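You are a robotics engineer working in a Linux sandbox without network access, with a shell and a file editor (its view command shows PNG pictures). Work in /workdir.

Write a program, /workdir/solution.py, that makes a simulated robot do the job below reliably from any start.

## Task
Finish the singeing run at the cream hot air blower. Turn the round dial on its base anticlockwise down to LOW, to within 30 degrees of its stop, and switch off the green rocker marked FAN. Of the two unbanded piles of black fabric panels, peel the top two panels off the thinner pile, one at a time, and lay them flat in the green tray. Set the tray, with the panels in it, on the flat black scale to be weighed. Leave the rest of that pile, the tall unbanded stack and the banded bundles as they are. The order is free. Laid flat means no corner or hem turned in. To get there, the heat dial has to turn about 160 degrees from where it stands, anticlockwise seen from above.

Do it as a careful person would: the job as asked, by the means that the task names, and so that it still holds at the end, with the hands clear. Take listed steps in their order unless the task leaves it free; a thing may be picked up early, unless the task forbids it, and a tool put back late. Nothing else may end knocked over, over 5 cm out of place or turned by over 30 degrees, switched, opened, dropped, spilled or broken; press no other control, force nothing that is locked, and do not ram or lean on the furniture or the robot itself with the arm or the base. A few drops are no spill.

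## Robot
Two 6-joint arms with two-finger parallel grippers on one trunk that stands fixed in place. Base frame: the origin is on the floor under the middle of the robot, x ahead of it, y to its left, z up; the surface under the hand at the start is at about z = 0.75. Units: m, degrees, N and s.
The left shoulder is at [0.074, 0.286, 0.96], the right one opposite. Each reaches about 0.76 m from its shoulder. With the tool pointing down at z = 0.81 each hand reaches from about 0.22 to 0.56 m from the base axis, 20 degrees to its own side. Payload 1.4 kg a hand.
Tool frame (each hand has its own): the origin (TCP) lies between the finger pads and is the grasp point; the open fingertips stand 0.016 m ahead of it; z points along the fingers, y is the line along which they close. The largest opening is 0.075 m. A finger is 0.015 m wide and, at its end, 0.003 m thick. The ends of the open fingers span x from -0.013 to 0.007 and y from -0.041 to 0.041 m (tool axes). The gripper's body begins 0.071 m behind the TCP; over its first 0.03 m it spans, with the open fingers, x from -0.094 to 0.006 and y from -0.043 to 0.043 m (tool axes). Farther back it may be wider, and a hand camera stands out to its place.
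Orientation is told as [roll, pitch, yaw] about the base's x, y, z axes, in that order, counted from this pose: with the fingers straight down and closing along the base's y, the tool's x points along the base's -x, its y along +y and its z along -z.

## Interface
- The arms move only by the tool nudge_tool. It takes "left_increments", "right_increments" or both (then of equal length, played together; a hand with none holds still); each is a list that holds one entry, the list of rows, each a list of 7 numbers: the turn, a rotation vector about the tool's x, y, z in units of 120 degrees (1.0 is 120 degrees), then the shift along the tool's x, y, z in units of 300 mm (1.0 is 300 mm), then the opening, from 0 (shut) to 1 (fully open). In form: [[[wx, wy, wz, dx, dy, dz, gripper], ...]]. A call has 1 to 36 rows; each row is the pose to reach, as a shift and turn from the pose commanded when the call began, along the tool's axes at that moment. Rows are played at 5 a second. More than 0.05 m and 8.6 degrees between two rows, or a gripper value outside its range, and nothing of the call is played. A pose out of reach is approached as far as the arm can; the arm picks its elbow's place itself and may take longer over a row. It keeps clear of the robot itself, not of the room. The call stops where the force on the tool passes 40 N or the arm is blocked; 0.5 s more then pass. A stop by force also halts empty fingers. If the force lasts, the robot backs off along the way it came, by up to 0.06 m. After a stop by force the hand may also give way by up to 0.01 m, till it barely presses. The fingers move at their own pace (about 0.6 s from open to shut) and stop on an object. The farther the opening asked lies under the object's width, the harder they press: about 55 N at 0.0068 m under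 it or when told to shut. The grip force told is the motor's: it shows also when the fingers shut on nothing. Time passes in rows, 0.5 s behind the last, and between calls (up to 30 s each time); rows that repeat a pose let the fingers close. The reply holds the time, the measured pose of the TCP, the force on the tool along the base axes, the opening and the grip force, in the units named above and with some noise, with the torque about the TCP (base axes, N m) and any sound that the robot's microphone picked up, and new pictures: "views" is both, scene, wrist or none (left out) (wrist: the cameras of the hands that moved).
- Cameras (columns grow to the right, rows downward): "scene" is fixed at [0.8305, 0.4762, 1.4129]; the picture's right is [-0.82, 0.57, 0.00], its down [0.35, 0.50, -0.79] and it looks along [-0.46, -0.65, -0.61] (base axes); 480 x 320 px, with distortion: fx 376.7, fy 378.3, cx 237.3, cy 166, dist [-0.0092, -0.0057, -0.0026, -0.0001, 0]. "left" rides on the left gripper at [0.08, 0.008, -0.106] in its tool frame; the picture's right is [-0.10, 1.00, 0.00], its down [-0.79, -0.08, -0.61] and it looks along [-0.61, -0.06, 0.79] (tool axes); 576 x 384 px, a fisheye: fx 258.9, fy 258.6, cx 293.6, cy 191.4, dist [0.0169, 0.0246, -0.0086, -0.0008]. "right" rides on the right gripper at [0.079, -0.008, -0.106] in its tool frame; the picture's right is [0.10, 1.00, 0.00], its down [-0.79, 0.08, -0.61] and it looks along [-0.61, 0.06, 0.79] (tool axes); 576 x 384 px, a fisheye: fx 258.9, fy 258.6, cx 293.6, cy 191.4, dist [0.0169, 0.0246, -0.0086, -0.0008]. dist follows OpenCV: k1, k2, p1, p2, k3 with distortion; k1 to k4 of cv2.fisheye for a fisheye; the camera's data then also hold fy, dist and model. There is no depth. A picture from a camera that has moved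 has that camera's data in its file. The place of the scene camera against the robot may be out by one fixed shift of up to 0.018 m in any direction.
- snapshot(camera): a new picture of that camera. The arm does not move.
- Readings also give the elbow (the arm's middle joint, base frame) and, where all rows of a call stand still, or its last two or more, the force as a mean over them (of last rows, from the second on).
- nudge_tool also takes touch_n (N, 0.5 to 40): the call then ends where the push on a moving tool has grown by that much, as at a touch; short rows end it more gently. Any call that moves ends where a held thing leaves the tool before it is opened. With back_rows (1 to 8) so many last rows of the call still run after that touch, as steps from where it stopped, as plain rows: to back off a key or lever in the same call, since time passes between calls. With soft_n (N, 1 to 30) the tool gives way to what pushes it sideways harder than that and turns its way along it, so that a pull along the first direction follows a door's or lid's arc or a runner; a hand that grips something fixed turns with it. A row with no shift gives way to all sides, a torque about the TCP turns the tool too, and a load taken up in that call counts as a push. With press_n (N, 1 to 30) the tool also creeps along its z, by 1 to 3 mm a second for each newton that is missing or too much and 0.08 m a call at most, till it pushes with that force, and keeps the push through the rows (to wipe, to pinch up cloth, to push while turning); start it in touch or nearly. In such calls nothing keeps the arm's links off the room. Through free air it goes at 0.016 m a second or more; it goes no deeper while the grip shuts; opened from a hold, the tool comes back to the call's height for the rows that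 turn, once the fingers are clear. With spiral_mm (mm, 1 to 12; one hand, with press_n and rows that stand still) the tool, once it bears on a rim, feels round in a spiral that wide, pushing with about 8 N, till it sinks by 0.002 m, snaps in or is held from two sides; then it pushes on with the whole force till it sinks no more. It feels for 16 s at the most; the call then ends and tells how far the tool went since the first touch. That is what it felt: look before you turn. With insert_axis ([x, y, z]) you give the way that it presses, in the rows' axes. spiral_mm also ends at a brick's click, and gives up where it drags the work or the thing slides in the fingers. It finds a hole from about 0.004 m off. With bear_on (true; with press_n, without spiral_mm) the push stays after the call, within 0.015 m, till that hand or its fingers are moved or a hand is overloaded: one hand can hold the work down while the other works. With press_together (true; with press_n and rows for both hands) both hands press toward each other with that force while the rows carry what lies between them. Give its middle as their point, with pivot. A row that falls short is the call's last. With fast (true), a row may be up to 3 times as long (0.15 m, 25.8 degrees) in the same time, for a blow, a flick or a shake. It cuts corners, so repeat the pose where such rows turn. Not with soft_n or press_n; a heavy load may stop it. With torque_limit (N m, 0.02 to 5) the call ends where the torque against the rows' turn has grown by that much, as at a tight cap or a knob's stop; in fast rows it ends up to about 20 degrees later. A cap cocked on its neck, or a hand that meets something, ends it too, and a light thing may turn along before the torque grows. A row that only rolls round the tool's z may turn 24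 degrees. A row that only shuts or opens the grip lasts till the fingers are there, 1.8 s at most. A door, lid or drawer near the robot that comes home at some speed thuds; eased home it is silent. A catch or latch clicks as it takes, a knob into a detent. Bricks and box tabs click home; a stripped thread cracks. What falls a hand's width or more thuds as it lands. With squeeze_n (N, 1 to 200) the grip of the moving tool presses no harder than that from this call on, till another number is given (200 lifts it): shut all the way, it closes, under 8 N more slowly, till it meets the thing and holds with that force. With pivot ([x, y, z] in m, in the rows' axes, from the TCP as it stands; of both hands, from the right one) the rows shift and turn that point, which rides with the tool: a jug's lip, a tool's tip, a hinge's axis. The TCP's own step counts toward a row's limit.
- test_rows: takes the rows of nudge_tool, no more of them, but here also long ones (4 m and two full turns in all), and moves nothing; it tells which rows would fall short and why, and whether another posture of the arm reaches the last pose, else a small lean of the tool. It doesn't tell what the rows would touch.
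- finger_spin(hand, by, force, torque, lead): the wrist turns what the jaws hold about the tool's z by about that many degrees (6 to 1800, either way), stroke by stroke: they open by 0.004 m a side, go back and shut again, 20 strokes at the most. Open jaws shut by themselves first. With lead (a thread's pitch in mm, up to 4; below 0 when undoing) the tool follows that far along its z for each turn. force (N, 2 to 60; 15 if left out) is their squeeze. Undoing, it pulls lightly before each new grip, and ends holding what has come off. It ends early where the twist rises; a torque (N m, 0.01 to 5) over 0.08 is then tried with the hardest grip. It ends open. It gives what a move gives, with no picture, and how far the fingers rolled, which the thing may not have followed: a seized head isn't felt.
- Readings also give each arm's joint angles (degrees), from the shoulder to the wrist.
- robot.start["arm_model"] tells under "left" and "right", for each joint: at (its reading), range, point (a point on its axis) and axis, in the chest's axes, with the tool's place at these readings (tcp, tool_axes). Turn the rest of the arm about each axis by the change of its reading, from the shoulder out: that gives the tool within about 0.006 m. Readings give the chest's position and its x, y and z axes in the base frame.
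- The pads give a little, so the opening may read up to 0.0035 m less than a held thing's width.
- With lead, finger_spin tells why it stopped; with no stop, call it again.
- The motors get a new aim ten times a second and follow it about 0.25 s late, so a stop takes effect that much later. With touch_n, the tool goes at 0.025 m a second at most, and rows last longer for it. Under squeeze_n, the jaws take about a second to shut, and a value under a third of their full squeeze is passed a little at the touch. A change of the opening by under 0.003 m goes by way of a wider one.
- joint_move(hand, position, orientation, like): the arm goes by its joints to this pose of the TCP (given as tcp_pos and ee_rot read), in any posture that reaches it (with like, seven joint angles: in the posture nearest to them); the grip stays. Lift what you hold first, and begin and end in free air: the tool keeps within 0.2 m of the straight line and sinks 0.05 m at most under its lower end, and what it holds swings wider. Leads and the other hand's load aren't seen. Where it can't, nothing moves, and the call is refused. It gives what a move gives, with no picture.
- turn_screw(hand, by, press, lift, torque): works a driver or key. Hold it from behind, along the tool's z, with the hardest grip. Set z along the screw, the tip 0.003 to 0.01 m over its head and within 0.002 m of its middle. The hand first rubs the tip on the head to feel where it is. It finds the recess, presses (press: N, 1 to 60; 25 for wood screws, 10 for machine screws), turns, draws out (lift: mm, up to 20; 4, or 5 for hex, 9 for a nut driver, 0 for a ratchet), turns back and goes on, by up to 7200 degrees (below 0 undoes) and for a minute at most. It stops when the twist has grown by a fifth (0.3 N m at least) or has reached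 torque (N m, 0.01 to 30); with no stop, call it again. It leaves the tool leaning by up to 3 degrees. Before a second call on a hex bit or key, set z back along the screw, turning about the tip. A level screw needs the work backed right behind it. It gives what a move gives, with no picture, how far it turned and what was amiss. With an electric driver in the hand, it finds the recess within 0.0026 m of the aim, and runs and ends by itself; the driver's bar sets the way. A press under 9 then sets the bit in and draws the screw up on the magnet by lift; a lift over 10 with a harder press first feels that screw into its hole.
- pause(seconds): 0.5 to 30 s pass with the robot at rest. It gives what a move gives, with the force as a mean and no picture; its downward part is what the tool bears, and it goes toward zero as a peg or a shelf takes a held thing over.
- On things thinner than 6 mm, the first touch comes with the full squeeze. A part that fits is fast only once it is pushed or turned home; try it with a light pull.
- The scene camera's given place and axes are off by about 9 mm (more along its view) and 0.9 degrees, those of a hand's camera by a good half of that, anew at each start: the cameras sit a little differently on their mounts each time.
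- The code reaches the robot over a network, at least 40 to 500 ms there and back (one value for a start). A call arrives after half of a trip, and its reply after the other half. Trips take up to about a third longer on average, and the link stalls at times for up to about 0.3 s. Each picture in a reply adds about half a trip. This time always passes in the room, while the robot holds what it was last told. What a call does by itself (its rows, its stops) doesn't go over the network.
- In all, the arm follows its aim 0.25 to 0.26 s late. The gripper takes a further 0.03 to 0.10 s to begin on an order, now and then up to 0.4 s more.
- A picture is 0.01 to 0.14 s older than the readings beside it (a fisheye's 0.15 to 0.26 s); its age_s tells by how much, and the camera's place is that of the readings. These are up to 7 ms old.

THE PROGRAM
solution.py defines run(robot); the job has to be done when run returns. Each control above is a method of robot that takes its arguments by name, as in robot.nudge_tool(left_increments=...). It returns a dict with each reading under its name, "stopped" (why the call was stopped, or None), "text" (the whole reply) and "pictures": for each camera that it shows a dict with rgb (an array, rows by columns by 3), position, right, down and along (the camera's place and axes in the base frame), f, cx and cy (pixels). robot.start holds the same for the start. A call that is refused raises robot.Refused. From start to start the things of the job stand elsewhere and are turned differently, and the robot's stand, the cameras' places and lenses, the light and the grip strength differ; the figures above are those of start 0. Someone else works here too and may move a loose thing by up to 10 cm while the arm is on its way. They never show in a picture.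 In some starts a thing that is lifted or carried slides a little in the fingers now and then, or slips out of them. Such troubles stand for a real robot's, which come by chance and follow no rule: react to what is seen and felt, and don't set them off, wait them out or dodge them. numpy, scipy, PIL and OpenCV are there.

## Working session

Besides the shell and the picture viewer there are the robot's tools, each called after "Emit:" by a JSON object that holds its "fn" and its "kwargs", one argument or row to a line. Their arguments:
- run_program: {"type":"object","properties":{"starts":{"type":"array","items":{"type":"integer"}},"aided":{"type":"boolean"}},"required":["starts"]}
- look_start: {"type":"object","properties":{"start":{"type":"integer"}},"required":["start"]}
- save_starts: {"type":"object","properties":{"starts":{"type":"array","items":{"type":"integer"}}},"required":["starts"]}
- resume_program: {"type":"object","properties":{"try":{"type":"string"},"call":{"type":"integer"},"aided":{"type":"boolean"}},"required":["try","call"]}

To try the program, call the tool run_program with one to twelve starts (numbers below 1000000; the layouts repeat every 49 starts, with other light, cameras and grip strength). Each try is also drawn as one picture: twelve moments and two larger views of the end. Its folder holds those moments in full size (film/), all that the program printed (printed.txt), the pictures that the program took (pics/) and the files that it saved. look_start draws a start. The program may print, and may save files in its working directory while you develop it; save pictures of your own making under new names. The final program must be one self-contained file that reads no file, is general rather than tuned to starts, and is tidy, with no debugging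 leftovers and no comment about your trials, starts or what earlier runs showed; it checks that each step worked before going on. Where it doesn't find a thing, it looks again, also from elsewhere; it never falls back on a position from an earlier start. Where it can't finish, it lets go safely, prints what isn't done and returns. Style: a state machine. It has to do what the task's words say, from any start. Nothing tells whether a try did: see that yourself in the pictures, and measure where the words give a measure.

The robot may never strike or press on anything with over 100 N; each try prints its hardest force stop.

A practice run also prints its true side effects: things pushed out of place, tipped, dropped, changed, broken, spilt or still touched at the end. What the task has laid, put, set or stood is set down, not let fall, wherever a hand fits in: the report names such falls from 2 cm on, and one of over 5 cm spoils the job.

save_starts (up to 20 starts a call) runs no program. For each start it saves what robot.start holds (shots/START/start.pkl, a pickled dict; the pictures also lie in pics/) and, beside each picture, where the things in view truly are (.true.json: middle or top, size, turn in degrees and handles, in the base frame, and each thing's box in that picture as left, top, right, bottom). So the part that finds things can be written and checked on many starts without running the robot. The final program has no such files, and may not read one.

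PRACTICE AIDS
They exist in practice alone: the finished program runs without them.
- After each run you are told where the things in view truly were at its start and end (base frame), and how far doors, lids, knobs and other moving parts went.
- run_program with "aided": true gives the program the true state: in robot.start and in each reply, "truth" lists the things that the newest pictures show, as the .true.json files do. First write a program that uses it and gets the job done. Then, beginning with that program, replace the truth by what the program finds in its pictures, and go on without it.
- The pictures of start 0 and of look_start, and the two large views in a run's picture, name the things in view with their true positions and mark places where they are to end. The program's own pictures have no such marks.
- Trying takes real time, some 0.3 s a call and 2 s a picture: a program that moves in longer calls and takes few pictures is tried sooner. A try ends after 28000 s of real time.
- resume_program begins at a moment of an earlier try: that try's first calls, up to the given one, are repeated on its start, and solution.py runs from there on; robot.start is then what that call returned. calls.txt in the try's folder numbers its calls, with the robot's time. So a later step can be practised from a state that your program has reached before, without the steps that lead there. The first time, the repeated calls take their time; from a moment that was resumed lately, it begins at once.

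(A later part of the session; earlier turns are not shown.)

```bash
cd /workdir/dev; ls -la; wc -l p*.py; cat p1_geometry.py p2_camera.py
```

```text
total 2972
drwxr-xr-x 3 agent agent   4096 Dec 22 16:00 .
drwxr-xr-x 8 agent agent   4096 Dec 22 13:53 ..
-rw-r--r-- 1 agent agent   4524 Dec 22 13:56 base.py
drwxr-xr-x 2 agent agent   4096 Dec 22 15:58 cache
-rw-r--r-- 1 agent agent  10043 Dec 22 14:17 cal_005_start0.pkl
-rw-r--r-- 1 agent agent  10043 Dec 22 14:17 cal_005_start1.pkl
-rw-r--r-- 1 agent agent  10043 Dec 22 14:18 cal_005_start22.pkl
-rw-r--r-- 1 agent agent   1541 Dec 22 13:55 cam.py
-rw-r--r-- 1 agent agent  42776 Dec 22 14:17 cloud_005_start0.npy
-rw-r--r-- 1 agent agent  52376 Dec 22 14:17 cloud_005_start1.npy
-rw-r--r-- 1 agent agent  65120 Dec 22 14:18 cloud_005_start22.npy
-rw-r--r-- 1 agent agent   1783 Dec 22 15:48 devtail.py
-rw-r--r-- 1 agent agent   1135 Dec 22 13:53 ex1.py
-rw-r--r-- 1 agent agent    884 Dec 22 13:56 ex2.py
-rw-r--r-- 1 agent agent    531 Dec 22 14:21 ex3.py
-rw-r--r-- 1 agent agent   2493 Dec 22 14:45 ex4.py
-rw-r--r-- 1 agent agent   2514 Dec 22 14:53 ex5.py
-rw-r--r-- 1 agent agent    488 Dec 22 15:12 ex6.py
-rw-r--r-- 1 agent agent   3093 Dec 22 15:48 ex7.py
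-rw-r--r-- 1 agent agent    473 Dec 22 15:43 ex8.py
-rw-r--r-- 1 agent agent   2453 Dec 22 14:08 fitm.py
-rw-r--r-- 1 agent agent    850 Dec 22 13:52 kin.py
-rw-r--r-- 1 agent agent    563 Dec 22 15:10 lay.py
-rw-r--r-- 1 agent agent   4237 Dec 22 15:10 layouts.pkl
-rw-r--r-- 1 agent agent   3710 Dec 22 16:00 lib.py
-rw-r--r-- 1 agent agent    636 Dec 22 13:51 mont.py
-rw-r--r-- 1 agent agent   5665 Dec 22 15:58 p1_geometry.py
-rw-r--r-- 1 agent agent  10980 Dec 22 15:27 p2_camera.py
-rw-r--r-- 1 agent agent  10338 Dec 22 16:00 p3_finding.py
-rw-r--r-- 1 agent agent   7000 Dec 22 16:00 p4_planning.py
-rw-r--r-- 1 agent agent   3820 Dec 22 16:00 p5_rig.py
-rw-r--r-- 1 agent agent   7074 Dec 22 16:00 p7_bench.py
-rw-r--r-- 1 agent agent   6275 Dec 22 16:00 p8_grasps.py
-rw-r--r-- 1 agent agent   4665 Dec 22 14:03 sfm.py
-rw-r--r-- 1 agent agent 846760 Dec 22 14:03 sfm_005_start0.pkl
-rw-r--r-- 1 agent agent 854992 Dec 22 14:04 sfm_005_start1.pkl
-rw-r--r-- 1 agent agent 919984 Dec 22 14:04 sfm_005_start22.pkl
-rw-r--r-- 1 agent agent    422 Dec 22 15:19 show.py
-rw-r--r-- 1 agent agent    660 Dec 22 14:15 t1.py
-rw-r--r-- 1 agent agent    796 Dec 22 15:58 t10.py
-rw-r--r-- 1 agent agent    984 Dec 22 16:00 t11.py
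-rw-r--r-- 1 agent agent    806 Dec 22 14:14 t2.py
-rw-r--r-- 1 agent agent    778 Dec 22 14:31 t3.py
-rw-r--r-- 1 agent agent    738 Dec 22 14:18 t4.py
-rw-r--r-- 1 agent agent   1234 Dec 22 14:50 t5.py
-rw-r--r-- 1 agent agent    260 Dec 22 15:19 t6.py
-rw-r--r-- 1 agent agent    695 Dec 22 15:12 t7.py
-rw-r--r-- 1 agent agent    722 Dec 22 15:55 t8.py
-rw-r--r-- 1 agent agent    767 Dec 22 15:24 t9.py
-rw-r--r-- 1 agent agent    883 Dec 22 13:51 tab.py
-rw-r--r-- 1 agent agent    672 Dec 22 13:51 tab2.py
  152 p1_geometry.py
  197 p2_camera.py
  191 p3_finding.py
  148 p4_planning.py
   81 p5_rig.py
  134 p7_bench.py
  124 p8_grasps.py
 1027 total
import collections
import functools
import itertools

import cv2
import numpy as np
from scipy import fft, ndimage, sparse
from scipy.sparse.csgraph import connected_components
from scipy.spatial.transform import Rotation

# ----------------------------------------------------------------------------
# Poses and the arms' kinematics (metres and degrees)
# ----------------------------------------------------------------------------

SIDES = ("left", "right")
UP = np.array([0.0, 0.0, 1.0])
FINGERS_DOWN = np.diag([-1.0, 1.0, -1.0])
SHOULDER = {"left": np.array([0.06, 0.3, 0.96]), "right": np.array([0.06, -0.3, 0.96])}
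SHOULDER_LINK, UPPER_ARM, FOREARM, WRIST_LINK = 0.02, 0.264, 0.25224, 0.074
FOREARM_CRANK = np.radians(13.76)
WRIST_TO_TCP = np.array([0.044, 0.0, 0.1663])
BEAM_MIDDLE, BEAM_HALF = np.array([0.04, 0.0, 0.868]), np.array([0.12, 0.42, 0.025])
FULL_GAP = 0.075
TIP = 0.016
TABLE_HEIGHT = 0.75


def spin(axis, degrees):
    """Rotation matrix about named base axes."""
    return Rotation.from_euler(axis, degrees, degrees=True).as_matrix()


def from_rotvec(vector):
    return cv2.Rodrigues(np.asarray(vector, float))[0]


def rotvec(matrix):
    return Rotation.from_matrix(matrix[:3, :3]).as_rotvec()


def pose(rotation=np.eye(3), position=(0, 0, 0)):
    out = np.eye(4)
    out[:3, :3], out[:3, 3] = rotation, position
    return out


def inverse(frame):
    return pose(frame[:3, :3].T, -frame[:3, :3].T @ frame[:3, 3])


def carry(frame, points):
    """Points given in a frame, told in that frame's parent."""
    return np.asarray(points, float) @ frame[:3, :3].T + frame[:3, 3]


def shifted(frame, shift):
    return pose(frame[:3, :3], frame[:3, 3] + shift)


def level(x, y, z, yaw):
    """An upright frame."""
    return pose(from_rotvec(UP * np.radians(yaw)), (x, y, z))


def bearing(vector):
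    return float(np.degrees(np.arctan2(vector[1], vector[0])))


def towards(degrees):
    return np.array([np.cos(np.radians(degrees)), np.sin(np.radians(degrees)), 0.0])


def wrap(degrees, period=360):
    return (degrees + period / 2) % period - period / 2


def attitude(heading, lean=0, roll=0):
    """Tool axes: the fingers lean from straight down towards the heading, then roll."""
    return (from_rotvec(UP * np.radians(heading)) @ from_rotvec([0, -np.radians(lean), 0])
            @ FINGERS_DOWN @ from_rotvec(UP * np.radians(roll)))


def between(a, b, share):
    turn = from_rotvec(rotvec(a[:3, :3].T @ b[:3, :3]) * share)
    return pose(a[:3, :3] @ turn, a[:3, 3] + share * (b[:3, 3] - a[:3, 3]))


def apart(a, b):
    """Distance and angle between two poses."""
    cosine = (np.sum(a[:3, :3] * b[:3, :3]) - 1) / 2
    return np.linalg.norm(a[:3, 3] - b[:3, 3]), np.degrees(np.arccos(np.clip(cosine, -1, 1)))


def joints_for(side, tool):
    """Joint angles (radians, in the right arm's signs) and the shoulder-to-wrist stretch."""
    x, y, z = tool[:3, :3].T
    wrist = tool[:3, 3] - tool[:3, :3] @ WRIST_TO_TCP - SHOULDER[side]
    swing = np.arctan2(wrist[1], wrist[0])
    out = np.array([np.cos(swing), np.sin(swing), 0])
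    dip = np.arctan2(-z[2], z @ out)
    hinge = np.sin(dip) * out + np.cos(dip) * UP
    far = wrist @ out - SHOULDER_LINK - WRIST_LINK * np.cos(dip)
    high = wrist[2] + WRIST_LINK * np.sin(dip)
    stretch = np.hypot(far, high)
    a, b = UPPER_ARM, FOREARM
    elbow = np.pi + FOREARM_CRANK - np.arccos(np.clip((a * a + b * b - stretch ** 2) / (2 * a * b), -1, 1))
    lift = np.arctan2(far, high) - np.arccos(np.clip((a * a + stretch ** 2 - b * b) / (2 * a * stretch), -1, 1))
    sideways = np.arccos(np.clip(z[1] * out[0] - z[0] * out[1], -1, 1))
    roll = np.arctan2(y @ hinge, -x @ hinge)
    return np.array([swing, lift, elbow, dip - lift - elbow + np.pi / 2, sideways, roll]), stretch


def arm_at(side, joints):
    """The tool's pose, and the places of shoulder, elbow, forearm's end and wrist."""
    swing, lift, elbow, bend, sideways, roll = joints
    out = np.array([np.cos(swing), np.sin(swing), 0])
    across = np.array([-out[1], out[0], 0])

    def pointing(from_up):
        return np.sin(from_up) * out + np.cos(from_up) * UP

    last = lift + elbow + bend
    chain = SHOULDER[side] + np.cumsum([SHOULDER_LINK * out, UPPER_ARM * pointing(lift),
                                        FOREARM * pointing(lift + elbow - FOREARM_CRANK),
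                                        WRIST_LINK * pointing(last)], axis=0)
    z = np.sin(sideways) * pointing(last) + np.cos(sideways) * across
    y = np.sin(sideways) * across - np.cos(sideways) * pointing(last)
    axes = np.column_stack([pointing(last + np.pi / 2), y, z]) @ from_rotvec(UP * roll)
    return pose(axes, chain[3] + axes @ WRIST_TO_TCP), chain


def sag(joints):
    """How far the joints give under the arm's own weight."""
    lift, elbow, bend = joints[1:4]
    arm_lever = UPPER_ARM * np.sin(lift) + FOREARM * np.sin(lift + elbow - FOREARM_CRANK)
    hand_lever = np.sin(lift + elbow + bend)
    return np.radians([0, arm_lever, 0, 0.4 * hand_lever + 0.2 * np.tanh(14 * hand_lever), 0, 0])


def true_pose(side, read, errors):
    """Where the tool is when the motors read this pose; errors: six joint offsets and a shift."""
    joints = joints_for(side, read)[0]
    moved = arm_at(side, joints + errors[:6] + sag(joints))[0]
    return shifted(moved @ inverse(arm_at(side, joints)[0]) @ read, errors[6:9])


def read_pose(side, tool, errors):
    """The inverse of true_pose."""
    tool = shifted(tool, -errors[6:9])
    joints = joints_for(side, tool)[0]
    read = joints - errors[:6]
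    return arm_at(side, read - sag(read - sag(read)))[0] @ inverse(arm_at(side, joints)[0]) @ tool


# ----------------------------------------------------------------------------
# Pictures, and calibration of the arms and hand cameras from the pictures
# ----------------------------------------------------------------------------

class View:
    """A picture with its camera."""

    def __init__(self, picture, side=None, read=None, errors=None):
        self.rgb = picture["rgb"]
        self.side, self.read = side, read
        self.fisheye = picture.get("model") == "fisheye"
        self.focal = np.array([picture["f"], picture.get("fy", picture["f"])])
        self.centre = np.array([picture["cx"], picture["cy"]])
        self.dist = np.array(picture.get("dist", np.zeros(5)), float)
        u, _, v = np.linalg.svd(np.column_stack([picture["right"], picture["down"], picture["along"]]))
        self.given = pose(u @ v, picture["position"])
        self.camera = self.given if side is None else self.placed(errors)
        self.clear = self._clear_of_hand()

    def placed(self, errors):
        """The camera's pose; errors: those of true_pose, then the turn and shift of the mount."""
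        return (true_pose(self.side, self.read, errors) @ inverse(self.read) @ self.given
                @ pose(from_rotvec(errors[9:12]), errors[12:15]))

    def pixels(self, points, camera=None):
        camera = self.camera if camera is None else camera
        local = (np.asarray(points, float) - camera[:3, 3]) @ camera[:3, :3]
        k = self.dist
        radius = np.hypot(local[..., 0], local[..., 1]) + 1e-12
        angle = np.minimum(np.arctan2(radius, local[..., 2]), 1.5 if self.fisheye else 1.0)
        if self.fisheye:
            bent = angle * np.polyval([k[3], k[2], k[1], k[0], 1], angle ** 2)
        else:
            bent = np.tan(angle) * np.polyval([k[1], k[0], 1], np.tan(angle) ** 2)
        return local[..., :2] * (bent / radius)[..., None] * self.focal + self.centre

    def rays(self, pixels):
        """Unit vectors in the camera's own axes."""
        matrix = np.array([[self.focal[0], 0, self.centre[0]], [0, self.focal[1], self.centre[1]], [0, 0, 1]])
        straighten = cv2.fisheye.undistortPoints if self.fisheye else cv2.undistortPoints
        flat = straighten(np.asarray(pixels, float).reshape(-1, 1, 2), matrix, self.dist).reshape(-1, 2)
        rays = np.column_stack([flat, np.ones(len(flat))])
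        return rays / np.linalg.norm(rays, axis=1, keepdims=True)

    def at_height(self, pixels, z):
        """Where the pixels' rays meet a level plane."""
        rays = self.rays(pixels) @ self.camera[:3, :3].T
        return self.camera[:3, 3] + rays * (z - self.camera[2, 3]) / np.minimum(rays[:, 2:], -1e-3)

    def _clear_of_hand(self, gap=FULL_GAP):
        """Mask of the pixels that show the room rather than the hand or the lens's rim."""
        mask = np.ones(self.rgb.shape[:2], np.uint8)
        if self.side is None:
            return mask
        rows, columns = np.indices(mask.shape)
        mask[np.hypot(columns - self.centre[0], rows - self.centre[1]) > 1.1 * self.focal[0]] = 0
        parts = [[(x, sign * (gap / 2 + y), z) for x, z, wide in
                  ((0.013, 0.022, 0.01), (-0.015, 0.022, 0.01), (0.012, -0.06, 0.03), (-0.07, -0.06, 0.03))
                  for y in (-0.009, wide)] for sign in (-1, 1)]
        parts.append(list(itertools.product((-0.08, 0.01), (-0.06, 0, 0.06), (-0.06, -0.11))))
        for part in parts:
            outline = self.pixels(carry(self.read, part), self.given).astype(np.int32)
            cv2.fillConvexPoly(mask, cv2.convexHull(outline), 0)
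        return mask

    def tones(self):
        """Log brightness, and log of red over green with the grey hand as the neutral."""
        rgb = cv2.GaussianBlur(self.rgb.astype(np.float32), (0, 0), 0.6) + 8
        redness = np.log(rgb[..., 0] / rgb[..., 1])
        middle = np.s_[:, rgb.shape[1] // 4:-rgb.shape[1] // 4]
        return np.dstack([np.log(rgb.mean(axis=2)), redness - np.median(redness[middle][self.clear[middle] == 0])])

    def features(self):
        """Rays and descriptors of the picture's corners and blobs."""
        grey = np.uint8(16 * np.sqrt(cv2.cvtColor(self.rgb, cv2.COLOR_RGB2GRAY).astype(np.float32)))
        keys, words = cv2.SIFT_create(1800, contrastThreshold=0.014).detectAndCompute(grey, self.clear)
        if not keys:
            return np.zeros((0, 3)), np.zeros((0, 128), np.float32)
        return self.rays(np.array([key.pt for key in keys]) - 0.25), np.sqrt(words / words.sum(axis=1, keepdims=True))


def matches(one, other):
    """Indices of the features that two views share."""
    (rays_a, words_a), (rays_b, words_b) = one.features, other.features
    none = np.zeros((2, 0), int)
    if min(len(rays_a), len(rays_b)) < 20:
        return none
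    alike = words_a @ words_b.T
    a, b = np.arange(len(alike)), alike.argmax(axis=1)
    best, mutual = alike[a, b], alike.argmax(axis=0)[b] == a
    alike[a, b] = 0
    baseline = other.camera[:3, 3] - one.camera[:3, 3]
    off_plane = np.cross(rays_a @ one.camera[:3, :3].T, rays_b[b] @ other.camera[:3, :3].T) @ baseline
    good = (mutual & (1 - best < 0.6 * (1 - alike.max(axis=1)))
            & (np.abs(off_plane) < 0.15 * np.linalg.norm(baseline) + 0.003))
    a, b = a[good], b[good]
    if len(a) < 16:
        return none
    agree = cv2.findEssentialMat(rays_a[a, :2] / rays_a[a, 2:], rays_b[b, :2] / rays_b[b, 2:],
                                 np.eye(3), cv2.USAC_DEFAULT, 0.99, 0.005)[1]
    return none if agree is None or agree.sum() < 13 else np.array([a, b])[:, agree[:, 0] > 0]


def feature_tracks(views):
    """For every sighting of a point seen three times or more: its view, its point and its ray."""
    counts = [len(view.features[0]) for view in views]
    first = np.concatenate([[0], np.cumsum(counts)])
    links = np.hstack([matches(views[i], views[j]) + first[[i, j], None]
                       for i, j in itertools.combinations(range(len(views)), 2)])
    graph = sparse.coo_matrix((np.ones(links.shape[1]), tuple(links)), shape=(first[-1], first[-1]))
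    point = connected_components(graph, directed=False)[1]
    owner = np.repeat(np.arange(len(views)), counts)
    sightings = np.zeros((point.max() + 1, len(views)), int)
    np.add.at(sightings, (point, owner), 1)
    keep = ((sightings.sum(axis=1) >= 3) & (sightings.max(axis=1) == 1))[point]
    rays = np.vstack([view.features[0] for view in views])
    return owner[keep], np.unique(point[keep], return_inverse=True)[1], rays[keep]


def summed(index, values, size):
    out = np.zeros((size,) + values.shape[1:])
    np.add.at(out, index, values)
    return out


def calibrate(views, errors):
    """Bundle adjustment of joint offsets, camera mounts and each view's joint play.

    Updates the arms' errors and the views' cameras. Returns how many sightings of each
    side agree with the result, and the points that were well located.
    """
    owner, point, seen = feature_tracks(views)
    if len(owner) < 100:
        return dict.fromkeys(SIDES, 0), np.zeros((0, 3))
    n, m = len(views), point.max() + 1
    spread = np.concatenate([np.radians([0.5, 0.5, 0.5, 2.5, 2, 2]), [0.004] * 3,
                             np.radians([0.4] * 3), [0.003, 0.003, 0.006]] * 2
                            + [np.radians([0.12, 0.05, 0.05, 0.12, 0.15, 0.12])] * n)
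    used = [np.r_[15 * SIDES.index(view.side) + np.arange(15), 30 + 6 * k + np.arange(6)]
            for k, view in enumerate(views)]
    unknowns, weight = np.zeros(len(spread)), np.ones(len(owner))

    def centred(side, own):
        """The readings are about right in the middle of the reach, whatever the joints' offsets."""
        middle = pose(FINGERS_DOWN, SHOULDER[side] * [1, 0.7, 1] + [0.32, 0, -0.15])
        drift = true_pose(side, middle, np.r_[own[:6], 0, 0, 0])[:3, 3] - middle[:3, 3]
        return np.r_[own[:6], own[6:9] - drift, own[9:15]]

    def place(view, own):
        return view.placed(centred(view.side, own) + np.r_[own[15:], np.zeros(9)])

    for tolerance in (0.05, 0.03, 0.02, 0.01, 0.006, 0.004, 0.003, 0.002, 0.002, 0.002, 0.002):
        cameras = np.array([place(view, unknowns[own]) for view, own in zip(views, used)])
        slopes = np.zeros((n, 6, len(unknowns)))
        for k, (view, own) in enumerate(zip(views, used)):
            for column, nudge in zip(own, 1e-6 * np.eye(21)):
                moved = inverse(cameras[k]) @ place(view, unknowns[own] + nudge)
                slopes[k, :, column] = 1e6 * moved[[2, 0, 1, 0, 1, 2], [1, 2, 0, 3, 3, 3]]
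        slopes = slopes.reshape(6 * n, -1)
        axes, origin = cameras[owner, :3, :3], cameras[owner, :3, 3]
        world = np.einsum("nij,nj->ni", axes, seen)
        sideways = np.eye(3) - world[:, :, None] * world[:, None]
        pull = weight
        for _ in range(3):
            normal = summed(point, sideways * pull[:, None, None], m) + 1e-9 * np.eye(3)
            right = summed(point, sideways @ origin[..., None] * pull[:, None, None], m)
            cloud = np.linalg.solve(normal, right)[..., 0]
            local = np.einsum("nji,nj->ni", axes, cloud[point] - origin)
            depth = np.linalg.norm(local, axis=1) + 1e-9
            unit = local / depth[:, None]
            error = np.linalg.norm(unit - seen, axis=1)
            weight = 1 / (1 + (error / tolerance) ** 2)
            pull = weight / np.maximum(depth, 0.1) ** 2
        trust = (np.sqrt(weight) * (depth > 0.1) * (error < 0.3) / (0.7 * tolerance))[:, None, None]
        bend = trust * (np.eye(3) - unit[:, :, None] * unit[:, None]) / depth[:, None, None]
        jacobian = np.concatenate([bend @ np.cross(np.eye(3), local[:, None]), -bend,
                                   bend @ axes.transpose(0, 2, 1), trust * (unit - seen)[..., None]], axis=2)
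        square = jacobian.transpose(0, 2, 1) @ jacobian
        by_view, by_point = summed(owner, square, n), summed(point, square, m)
        mixed = summed(point * n + owner, square[:, :6, 6:9], m * n).reshape(m, 6 * n, 3)
        reduced = mixed @ np.linalg.inv(by_point[:, 6:9, 6:9] + 1e-6 * np.eye(3))
        curve = sparse.block_diag(by_view[:, :6, :6]).toarray() - np.tensordot(reduced, mixed, ([0, 2], [0, 2]))
        slope = by_view[:, :6, 9].ravel() - np.einsum("mij,mj->i", reduced, by_point[:, 6:9, 9])
        unknowns -= np.linalg.solve(slopes.T @ curve @ slopes + np.diag(spread ** -2),
                                    slopes.T @ slope + unknowns / spread ** 2)
    for view, own in zip(views, used):
        view.camera = place(view, unknowns[own])
    for side, own in zip(SIDES, unknowns[:30].reshape(2, 15)):
        errors[side] = centred(side, own)
    sides = np.array([view.side for view in views])[owner]
    agree = error < 0.005
    sharp = (summed(point, agree, m) >= 3) & (np.linalg.eigvalsh(normal)[:, 0] > 0.06)
    return {side: int(np.sum(agree[sides == side])) for side in SIDES}, cloud[sharp]
```

```bash
cd /workdir/dev; cat p3_finding.py p4_planning.py
```

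```text
# ----------------------------------------------------------------------------
# Finding things: the pictures are laid onto level planes and matched with drawings
# ----------------------------------------------------------------------------

PALE, RED = 2, 3
LIFTS = np.linspace(-0.006, 0.006, 7)


def rounded_box(half_x, half_y, radius):
    return [(x * (half_x - radius), y * (half_y - radius)) + radius * towards(90 * corner + turn)[:2]
            for corner, (x, y) in enumerate(((1, 1), (-1, 1), (-1, -1), (1, -1))) for turn in (0, 30, 60, 90)]


class Drawing:
    """A thing's top face, in millimetres: its outline and its pale or coloured marks.

    A mark is (channel, weight, x, y, half length, half width).
    """

    def __init__(self, outline, marks=(), edge_weight=1.0):
        self.outline = np.column_stack([outline, np.zeros(len(outline))]) / 1000
        points, normals = [], []
        for a, b in zip(self.outline, np.roll(self.outline, -1, axis=0)):
            count = int(np.linalg.norm(b - a) / 0.001) + 1
            points += list(np.linspace(a, b, count, endpoint=False))
            normals += [bearing(b - a) + 90] * count
        self.rim, self.normals, self.edge_weight = np.array(points), np.radians(normals), edge_weight
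        self.marks = [(channel, weight, np.mgrid[x - dx:x + dx + 1, y - dy:y + dy + 1, 0:1].reshape(3, -1).T / 1000)
                      for channel, weight, x, y, dx, dy in marks]
        self.radius = np.linalg.norm(self.outline, axis=1).max() + 0.015

    @functools.lru_cache(maxsize=200)
    def template(self, yaw, step):
        half = int(self.radius / step) + 2
        out = np.zeros((2 * half + 1, 2 * half + 1, 4), np.float32)
        twice = 2 * (self.normals + np.radians(yaw))
        edges = [(0, self.edge_weight * np.cos(twice), self.rim), (1, self.edge_weight * np.sin(twice), self.rim)]
        for channel, weight, points in edges + self.marks:
            cell, part = np.divmod(carry(level(0, 0, 0, yaw), points)[:, :2] / step + half, 1)
            for corner in itertools.product((0, 1), repeat=2):
                columns, rows = (cell + corner).astype(int).T
                share = np.prod(1 - np.abs(part - corner), axis=1)
                np.add.at(out, (rows, columns, channel), share * weight / len(points))
        return out


PLATE = Drawing([(-54, 52), (108, 52), (108, -52), (-54, -52)], edge_weight=0.2, marks=(
    (PALE, 0.2, -26, 27, 5, 15), (PALE, 0.2, -26, -27, 5, 17), (PALE, 0.2, 64, 24, 5, 14),
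    (PALE, 0.2, 64, -21, 5, 19), (PALE, 0.1, 44, -9, 5, 14), (PALE, -0.1, -40, 0, 4, 44),
    (PALE, -0.1, 16, 36, 30, 10), (PALE, -0.1, 16, -36, 30, 10), (PALE, -0.1, 92, 0, 12, 8),
    (RED, 0.3, 94, -22, 12, 7), (RED, -0.3, 94, 24, 12, 7)))
SCALE = Drawing(rounded_box(110, 85, 20), edge_weight=0.8, marks=(
    (PALE, 0.3, -87, 0, 12, 30), (PALE, 0.2, 88, 0, 3, 20), (PALE, -0.2, -66, 0, 5, 30), (PALE, -0.1, 75, 0, 5, 30)))
KNOB = Drawing(rounded_box(14, 14, 13), edge_weight=0.5, marks=(
    (PALE, 1.0, 8, 0, 4, 1), (PALE, -0.4, 7, 6, 4, 2), (PALE, -0.4, 7, -6, 4, 2), (PALE, -0.2, -6, 0, 4, 8)))
TRAY = Drawing(rounded_box(130, 85, 16), edge_weight=0.6, marks=tuple(
    (RED, weight, sign * x, sign * y, dx, dy) for sign in (-1, 1) for weight, x, y, dx, dy in
    ((-0.15, 122, 0, 7, 70), (-0.15, 0, 77, 115, 7), (0.08, 138, 0, 7, 70), (0.08, 0, 93, 115, 7))))
QUARTER_CUT = Drawing([(-83, 42), (-83, -45), (-58, -38), (-33, -30), (-25, -30), (-10, -35), (6, -35.5), (25, -40),
                       (35, -47), (51, -63), (56, -66), (63, -65), (85, -54), (86, -40), (69, -5), (58, 13),
                       (41, 24), (14, 43), (2, 48), (-19, 48), (-58, 41)])
COLLAR_CUT = Drawing([(-77, 53), (-88, -37), (-58, -24), (-28, -27), (-3, -36), (27, -55), (52, -58), (82, -28),
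                      (87, -15), (84, 5), (62, 35), (42, 38), (2, 34), (-38, 39)])

Found = collections.namedtuple("Found", "score frame")


def ground(frame, half_x, half_y, step):
    """A grid of points on a frame's own level plane; columns run along its x."""
    x, y = np.meshgrid(np.arange(-half_x, half_x + 1), np.arange(-half_y, half_y + 1))
    return carry(frame, np.dstack([x, y, 0 * x]) * step)


def laid_flat(view, grid):
    """A view's log brightness and redness at the grid's points, and how well it sees each."""
    pixels = view.pixels(grid).astype(np.float32)
    to_camera = view.camera[:3, 3] - grid
    at_beam = grid + to_camera * (BEAM_MIDDLE[2] - grid[..., 2:]) / to_camera[..., 2:]
    hidden = np.all(np.abs(at_beam - BEAM_MIDDLE) < BEAM_HALF + 0.015, axis=-1)
    sight = (0.3 * to_camera[..., 2] / np.sum(to_camera ** 2, axis=-1)) ** 2
    sight *= cv2.remap(view.clear, pixels, None, cv2.INTER_NEAREST) & ~hidden
    shade, redness = cv2.split(cv2.remap(view.tones, pixels, None, cv2.INTER_LINEAR, borderMode=cv2.BORDER_REPLICATE))
    return shade, redness, sight.astype(np.float32)


def evidence(views, grid, step):
    """What the views agree on in a plane: edges (two channels, by direction), paleness, redness."""
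    total, weight = np.zeros(grid.shape[:2] + (4,), np.float32), np.full(grid.shape[:2], 0.05, np.float32)
    for view in views:
        shade, redness, sight = laid_flat(view, grid)
        smooth = max(0.8, 0.0012 / step)
        dy, dx = np.gradient(cv2.GaussianBlur(shade, (0, 0), smooth) * smooth)
        strength = dx * dx + dy * dy + 0.02 ** 2
        pale = np.tanh((shade - cv2.blur(shade, (int(0.025 / step) * 2 + 1,) * 2)) / 0.4)
        total += sight[..., None] * np.dstack([(dx * dx - dy * dy) / strength, 2 * dx * dy / strength,
                                               pale, np.tanh(redness / 0.4)])
        weight += sight
    return total / weight[..., None]


def best_views(views, point, count):
    grid = ground(pose(position=point), 3, 3, 0.025)
    sights = [laid_flat(view, grid)[2].mean() for view in views]
    return [views[k] for k in np.argsort(sights)[::-1][:count] if sights[k] >= 0.1 * max(sights)]


class Slices:
    """The evidence in level planes at several heights, for a search at every place and turn."""

    STEP = 0.0035

    def __init__(self, views, heights, centre=(0.42, 0), half=(0.55, 0.94)):
        cells = [int(length / self.STEP) for length in half]
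        self.heights = np.array(heights)
        self.grid = ground(level(*centre[:2], 0, 0), *cells, self.STEP)
        self.size = [fft.next_fast_len(length + 30, True) for length in self.grid.shape[:2]]
        self.spectra = np.array([self._spectrum(evidence(views, self.grid + z * UP, self.STEP)) for z in heights])

    def _spectrum(self, image):
        return fft.rfft2(image.transpose(2, 0, 1), self.size)

    def find(self, drawing, count, near=None):
        """The best places for a drawing, at all heights or in the planes near one."""
        chosen = np.s_[:] if near is None else np.abs(self.heights - near) < 0.012
        heights, spectra = self.heights[chosen], self.spectra[chosen]
        rows, columns = self.grid.shape[:2]
        top, yaws = np.zeros((2, len(heights), rows, columns), np.float32)
        for yaw in range(0, 360, 5):
            template = drawing.template(yaw, self.STEP)
            scores = fft.irfft2(np.sum(spectra * self._spectrum(template).conj(), axis=1), self.size)
            scores = np.roll(scores, len(template) // 2, (1, 2))[:, :rows, :columns]
            yaws[scores > top] = yaw
            top = np.maximum(top, scores)
        places = []
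        for _ in range(count):
            best = np.unravel_index(top.argmax(), top.shape)
            places.append(Found(top[best], level(*self.grid[best[1:]][:2], heights[best[0]], yaws[best])))
            top[:, np.linalg.norm(self.grid - self.grid[best[1:]], axis=2) < 0.08] = -1
        return places


def refine(views, drawing, frame, lifts=(0,), turns=np.arange(-5, 5.1, 0.5), shift=0.015, step=0.001):
    """The best fit of a drawing near a frame."""
    views = best_views(views, frame[:3, 3], 6)
    cells = int(shift / step)
    half = len(drawing.template(0, step)) // 2 + cells
    fits = []
    for lift in lifts:
        seen = evidence(views, ground(shifted(frame, UP * lift), half, half, step), step)
        for turn in turns:
            _, score, _, cell = cv2.minMaxLoc(cv2.matchTemplate(seen, drawing.template(turn, step), cv2.TM_CCORR))
            fits.append(Found(score, frame @ level(*(np.array(cell) - cells) * step, lift, turn)))
    return max(fits, key=lambda fit: fit.score)


def is_banded(views, top):
    """Whether a pale line runs across the top of a pile."""
    pale = evidence(best_views(views, top[:3, 3], 6), ground(top, 50, 35, 0.002), 0.002)[25:50, 15:65, PALE]
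    return np.median(ndimage.maximum_filter1d(pale, 5, axis=1), axis=0).max() > 0.55


def panels_in_tray(views, floor):
    """Fit up to two flat panels to what is not green on the tray's floor.

    Returns their frames, and the part of a panel's area by which the fit and the picture disagree.
    """
    step = 0.002
    grid = ground(floor, 60, 38, step)
    _, redness, sight = np.array([laid_flat(view, grid) for view in views]).transpose(1, 0, 2, 3)
    seen = sight.sum(axis=0) > 0
    redness = np.max(np.where(sight > 0, redness, -9), axis=0)
    dark = seen & (redness > 0.45 * np.percentile(redness[seen], 10))
    area = cv2.contourArea(np.float32(QUARTER_CUT.outline[:, :2] / step))
    frames, covered = [], np.zeros_like(dark)
    while len(frames) < 2 and np.sum(dark & ~covered) > 0.12 * area:
        gain = np.float32(dark & ~covered) - 2 * np.float32(seen & ~dark)
        fits = []
        for yaw in range(0, 360, 2):
            shape = filled(carry(level(0, 0, 0, yaw), QUARTER_CUT.outline) / step + 52, (105, 105))
            _, score, _, cell = cv2.minMaxLoc(cv2.filter2D(gain, -1, np.float32(shape), borderType=cv2.BORDER_CONSTANT))
            fits.append(Found(score, level(*(np.array(cell) - (60, 38)) * step, 0, yaw)))
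        best = max(fits, key=lambda fit: fit.score).frame
        covered |= filled(carry(best, QUARTER_CUT.outline) / step + (60, 38, 0), dark.shape)
        frames.append(floor @ best)
    return frames, ndimage.binary_opening(seen & (dark != covered), np.ones((3, 3))).sum() / area


def filled(outline, shape):
    return cv2.fillPoly(np.zeros(shape, np.uint8), [np.int32(outline[:, :2] * 16)], 1, shift=4) > 0


# ----------------------------------------------------------------------------
# Reach, and keeping clear of things
# ----------------------------------------------------------------------------

JOINT_LIMITS = np.radians([[-140, -60, 5, -84, 20, -112], [140, 115, 160, 84, 160, 112]])
LONGEST_STRETCH = 0.505
HAND_CAMERA = np.array([0.08, 0.0, -0.106])
CLEAR_SIGHT = np.array([-0.26, 0.0, 0.966])

# Balls (x, y, z, radius in the tool's axes) that cover a finger, and the rest of the hand.
FINGER_BALLS = np.array([(0, 0.002, 0.011, 0.005), (-0.003, 0.004, -0.004, 0.008), (0, 0.007, -0.028, 0.009),
                         (-0.024, 0.006, -0.024, 0.009), (-0.046, 0.009, -0.046, 0.01)]
                        + [(x, 0.012, -0.061, 0.013) for x in (-0.082, -0.056, -0.03, -0.003)])
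HAND_BALLS = np.array([(x, y, -0.085, 0.014) for x in (-0.08, -0.056, -0.032, -0.008) for y in (-0.034, 0, 0.034)]
                      + [(-0.044, 0, -0.125, 0.034), (0.089, 0, -0.122, 0.023), (0.04, 0, -0.126, 0.012)])


def box(frame, middle, half):
    return inverse(frame @ pose(position=middle)), np.array(half)


def cylinder(frame, one_end, other_end, radius):
    a, b = carry(frame, [one_end, other_end])
    axes = np.linalg.svd([b - a])[2].T
    return inverse(pose(axes, (a + b) / 2)), np.array([np.linalg.norm(b - a) / 2, radius])


def distances(points, solids):
    """From each point to the nearest of the boxes and cylinders."""
    nearest = np.full(len(points), 1.0)
    for to_local, half in solids:
        local = np.abs(carry(to_local, points))
        if len(half) == 2:
            local = np.column_stack([local[:, 0], np.hypot(local[:, 1], local[:, 2])])
        beyond = local - half
        nearest = np.minimum(nearest, np.linalg.norm(np.maximum(beyond, 0), axis=1) + np.minimum(beyond.max(axis=1), 0))
    return nearest


TRUNK = [box(pose(), BEAM_MIDDLE, BEAM_HALF), cylinder(pose(), (0, 0, 0.85), (0, 0, 1.8), 0.03)] + [
    cylinder(pose(position=shoulder), -0.07 * UP, 0.05 * UP, 0.06) for shoulder in SHOULDER.values()]


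def blower_solids(plate):
    """Base, motor, flange and head, from the frame of the control plate."""
    return [box(plate, (0.025, -0.078, -0.018), (0.085, 0.133, 0.017)),
            cylinder(plate, (-0.036, -0.118, 0.071), (0.06, -0.118, 0.071), 0.053),
            cylinder(plate, (0.055, -0.118, 0.071), (0.14, -0.118, 0.071), 0.075),
            cylinder(plate, (0.17, -0.2, 0.329), (0.091, 0.085, 0.215), 0.044)]


def tray_solids(rim):
    return [box(rim, (sign * x, sign * y, -0.035), (dx, dy, 0.035))
            for sign in (-1, 1) for x, y, dx, dy in ((0.1285, 0, 0.0015, 0.085), (0, 0.0835, 0.13, 0.0015))]


def stack_solids(top):
    return [box(top, (0, -0.005, -0.05), (0.088, 0.056, 0.05))]


def reaches(side, tool, errors):
    joints, stretch = joints_for(side, shifted(tool, -errors[6:9]))
    joints = joints - errors[:6]
    return stretch < LONGEST_STRETCH and np.all((JOINT_LIMITS[0] < joints) & (joints < JOINT_LIMITS[1]))


def arm_balls(side, tool, gap, tips=True):
    """Balls that cover the forearm, the wrist with its jutting motor, and the hand."""
    finger = FINGER_BALLS[0 if tips else 2:] + [0, gap / 2, 0, 0]
    balls = np.vstack([HAND_BALLS, finger, finger * [1, -1, 1, 1]])
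    balls[:, :3] = carry(tool, balls[:, :3])
    joints = joints_for(side, tool)[0]
    _, elbow, forearm, wrist = arm_at(side, joints)[1]
    motor = wrist + 0.12 * (forearm - wrist) + tool[:3, :3] @ [-np.cos(joints[5]), np.sin(joints[5]), 0] * 0.062
    links = np.vstack([np.linspace(elbow, forearm, 6), wrist, motor])
    return np.vstack([balls, np.column_stack([links, np.full(len(links), 0.041)])])


def clearance(side, tools, gap, solids, tips=True):
    balls = np.vstack([arm_balls(side, tool, gap, tips) for tool in tools])
    return np.min(distances(balls[:, :3], solids) - balls[:, 3])


def straight(start, targets, pace=0.03):
    """Poses along straight lines, no more than the pace apart."""
    tools = [start]
    for target in targets:
        begin = tools[-1]
        distance, angle = apart(begin, target)
        rows = max(1, int(np.ceil(max(distance / pace, angle / min(8, 400 * pace)))))
        tools += [between(begin, target, (row + 1) / rows) for row in range(rows)]
    return tools[1:]


def arc(side, start, target):
    """Poses along the way on which all joints turn evenly."""
    a, b = joints_for(side, start)[0], joints_for(side, target)[0]
    rows = 2
    while True:
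        tools = [arm_at(side, a + (b - a) * row / rows)[0] for row in range(rows + 1)]
        excess = np.max(np.array([apart(*pair) for pair in zip(tools, tools[1:])]) / (0.035, 7.5))
        if excess < 1:
            return tools[1:]
        rows = int(rows * excess) + 1


def perch(side, swing, distance=0.3, height=1.0, turn=0, lean=15, roll=0):
    """A pose in free air, told from the shoulder."""
    place = SHOULDER[side] * [1, 1, 0] + distance * towards(swing) + height * UP
    return pose(attitude(swing + turn, lean, roll), place)


def route(side, start, target, gap, solids):
    """The simplest way between two poses that keeps as clear of the solids as its ends do, or None."""
    def drawn_in(tool, lift):
        return shifted(tool, lift * UP - 0.07 * towards(bearing(tool[:3, 3] - SHOULDER[side])))

    def perched(tool):
        joints = np.degrees(joints_for(side, tool)[0])
        return perch(side, joints[0], roll=joints[5] / 2)

    wanted = min(0.025, clearance(side, [start, target], gap, solids) - 0.004)
    leave, arrive = ([[], [drawn_in(tool, 0.07)], [drawn_in(tool, 0.01)], [perched(tool)],
                      [drawn_in(tool, 0.03), perched(tool)], [shifted(tool, 0.08 * UP), perched(tool)]]
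                     for tool in (start, target))
    for first, second in sorted(itertools.product(leave, arrive), key=lambda pair: len(pair[0] + pair[1])):
        stops = [start, *first, *second[::-1], target]
        if all(joints_for(side, stop)[1] < LONGEST_STRETCH for stop in stops[1:-1]):
            tools = [tool for pair in zip(stops, stops[1:]) for tool in arc(side, *pair)]
            if clearance(side, tools, gap, solids) > wanted:
                return tools
    return None


def vantages(point, distance, from_side):
    """(side, pose) from which a hand's camera shows a point, the steepest views first.

    from_side tilts the wanted view towards that bearing.
    """
    wanted = -UP if from_side is None else -0.85 * UP - 0.53 * towards(from_side)
    options = []
    for side, turn, lean, roll in itertools.product(SIDES, range(-90, 91, 30), range(-15, 56, 10), range(-90, 91, 45)):
        axes = attitude(bearing(point - SHOULDER[side]) + turn, lean, roll)
        cost = np.degrees(np.linalg.norm(axes @ CLEAR_SIGHT - wanted)) + 0.1 * abs(turn) + 0.1 * abs(roll)
        options.append((cost, side, pose(axes, point - axes @ (distance * CLEAR_SIGHT + HAND_CAMERA))))
    return [option[1:] for option in sorted(options, key=lambda option: option[0])]
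```

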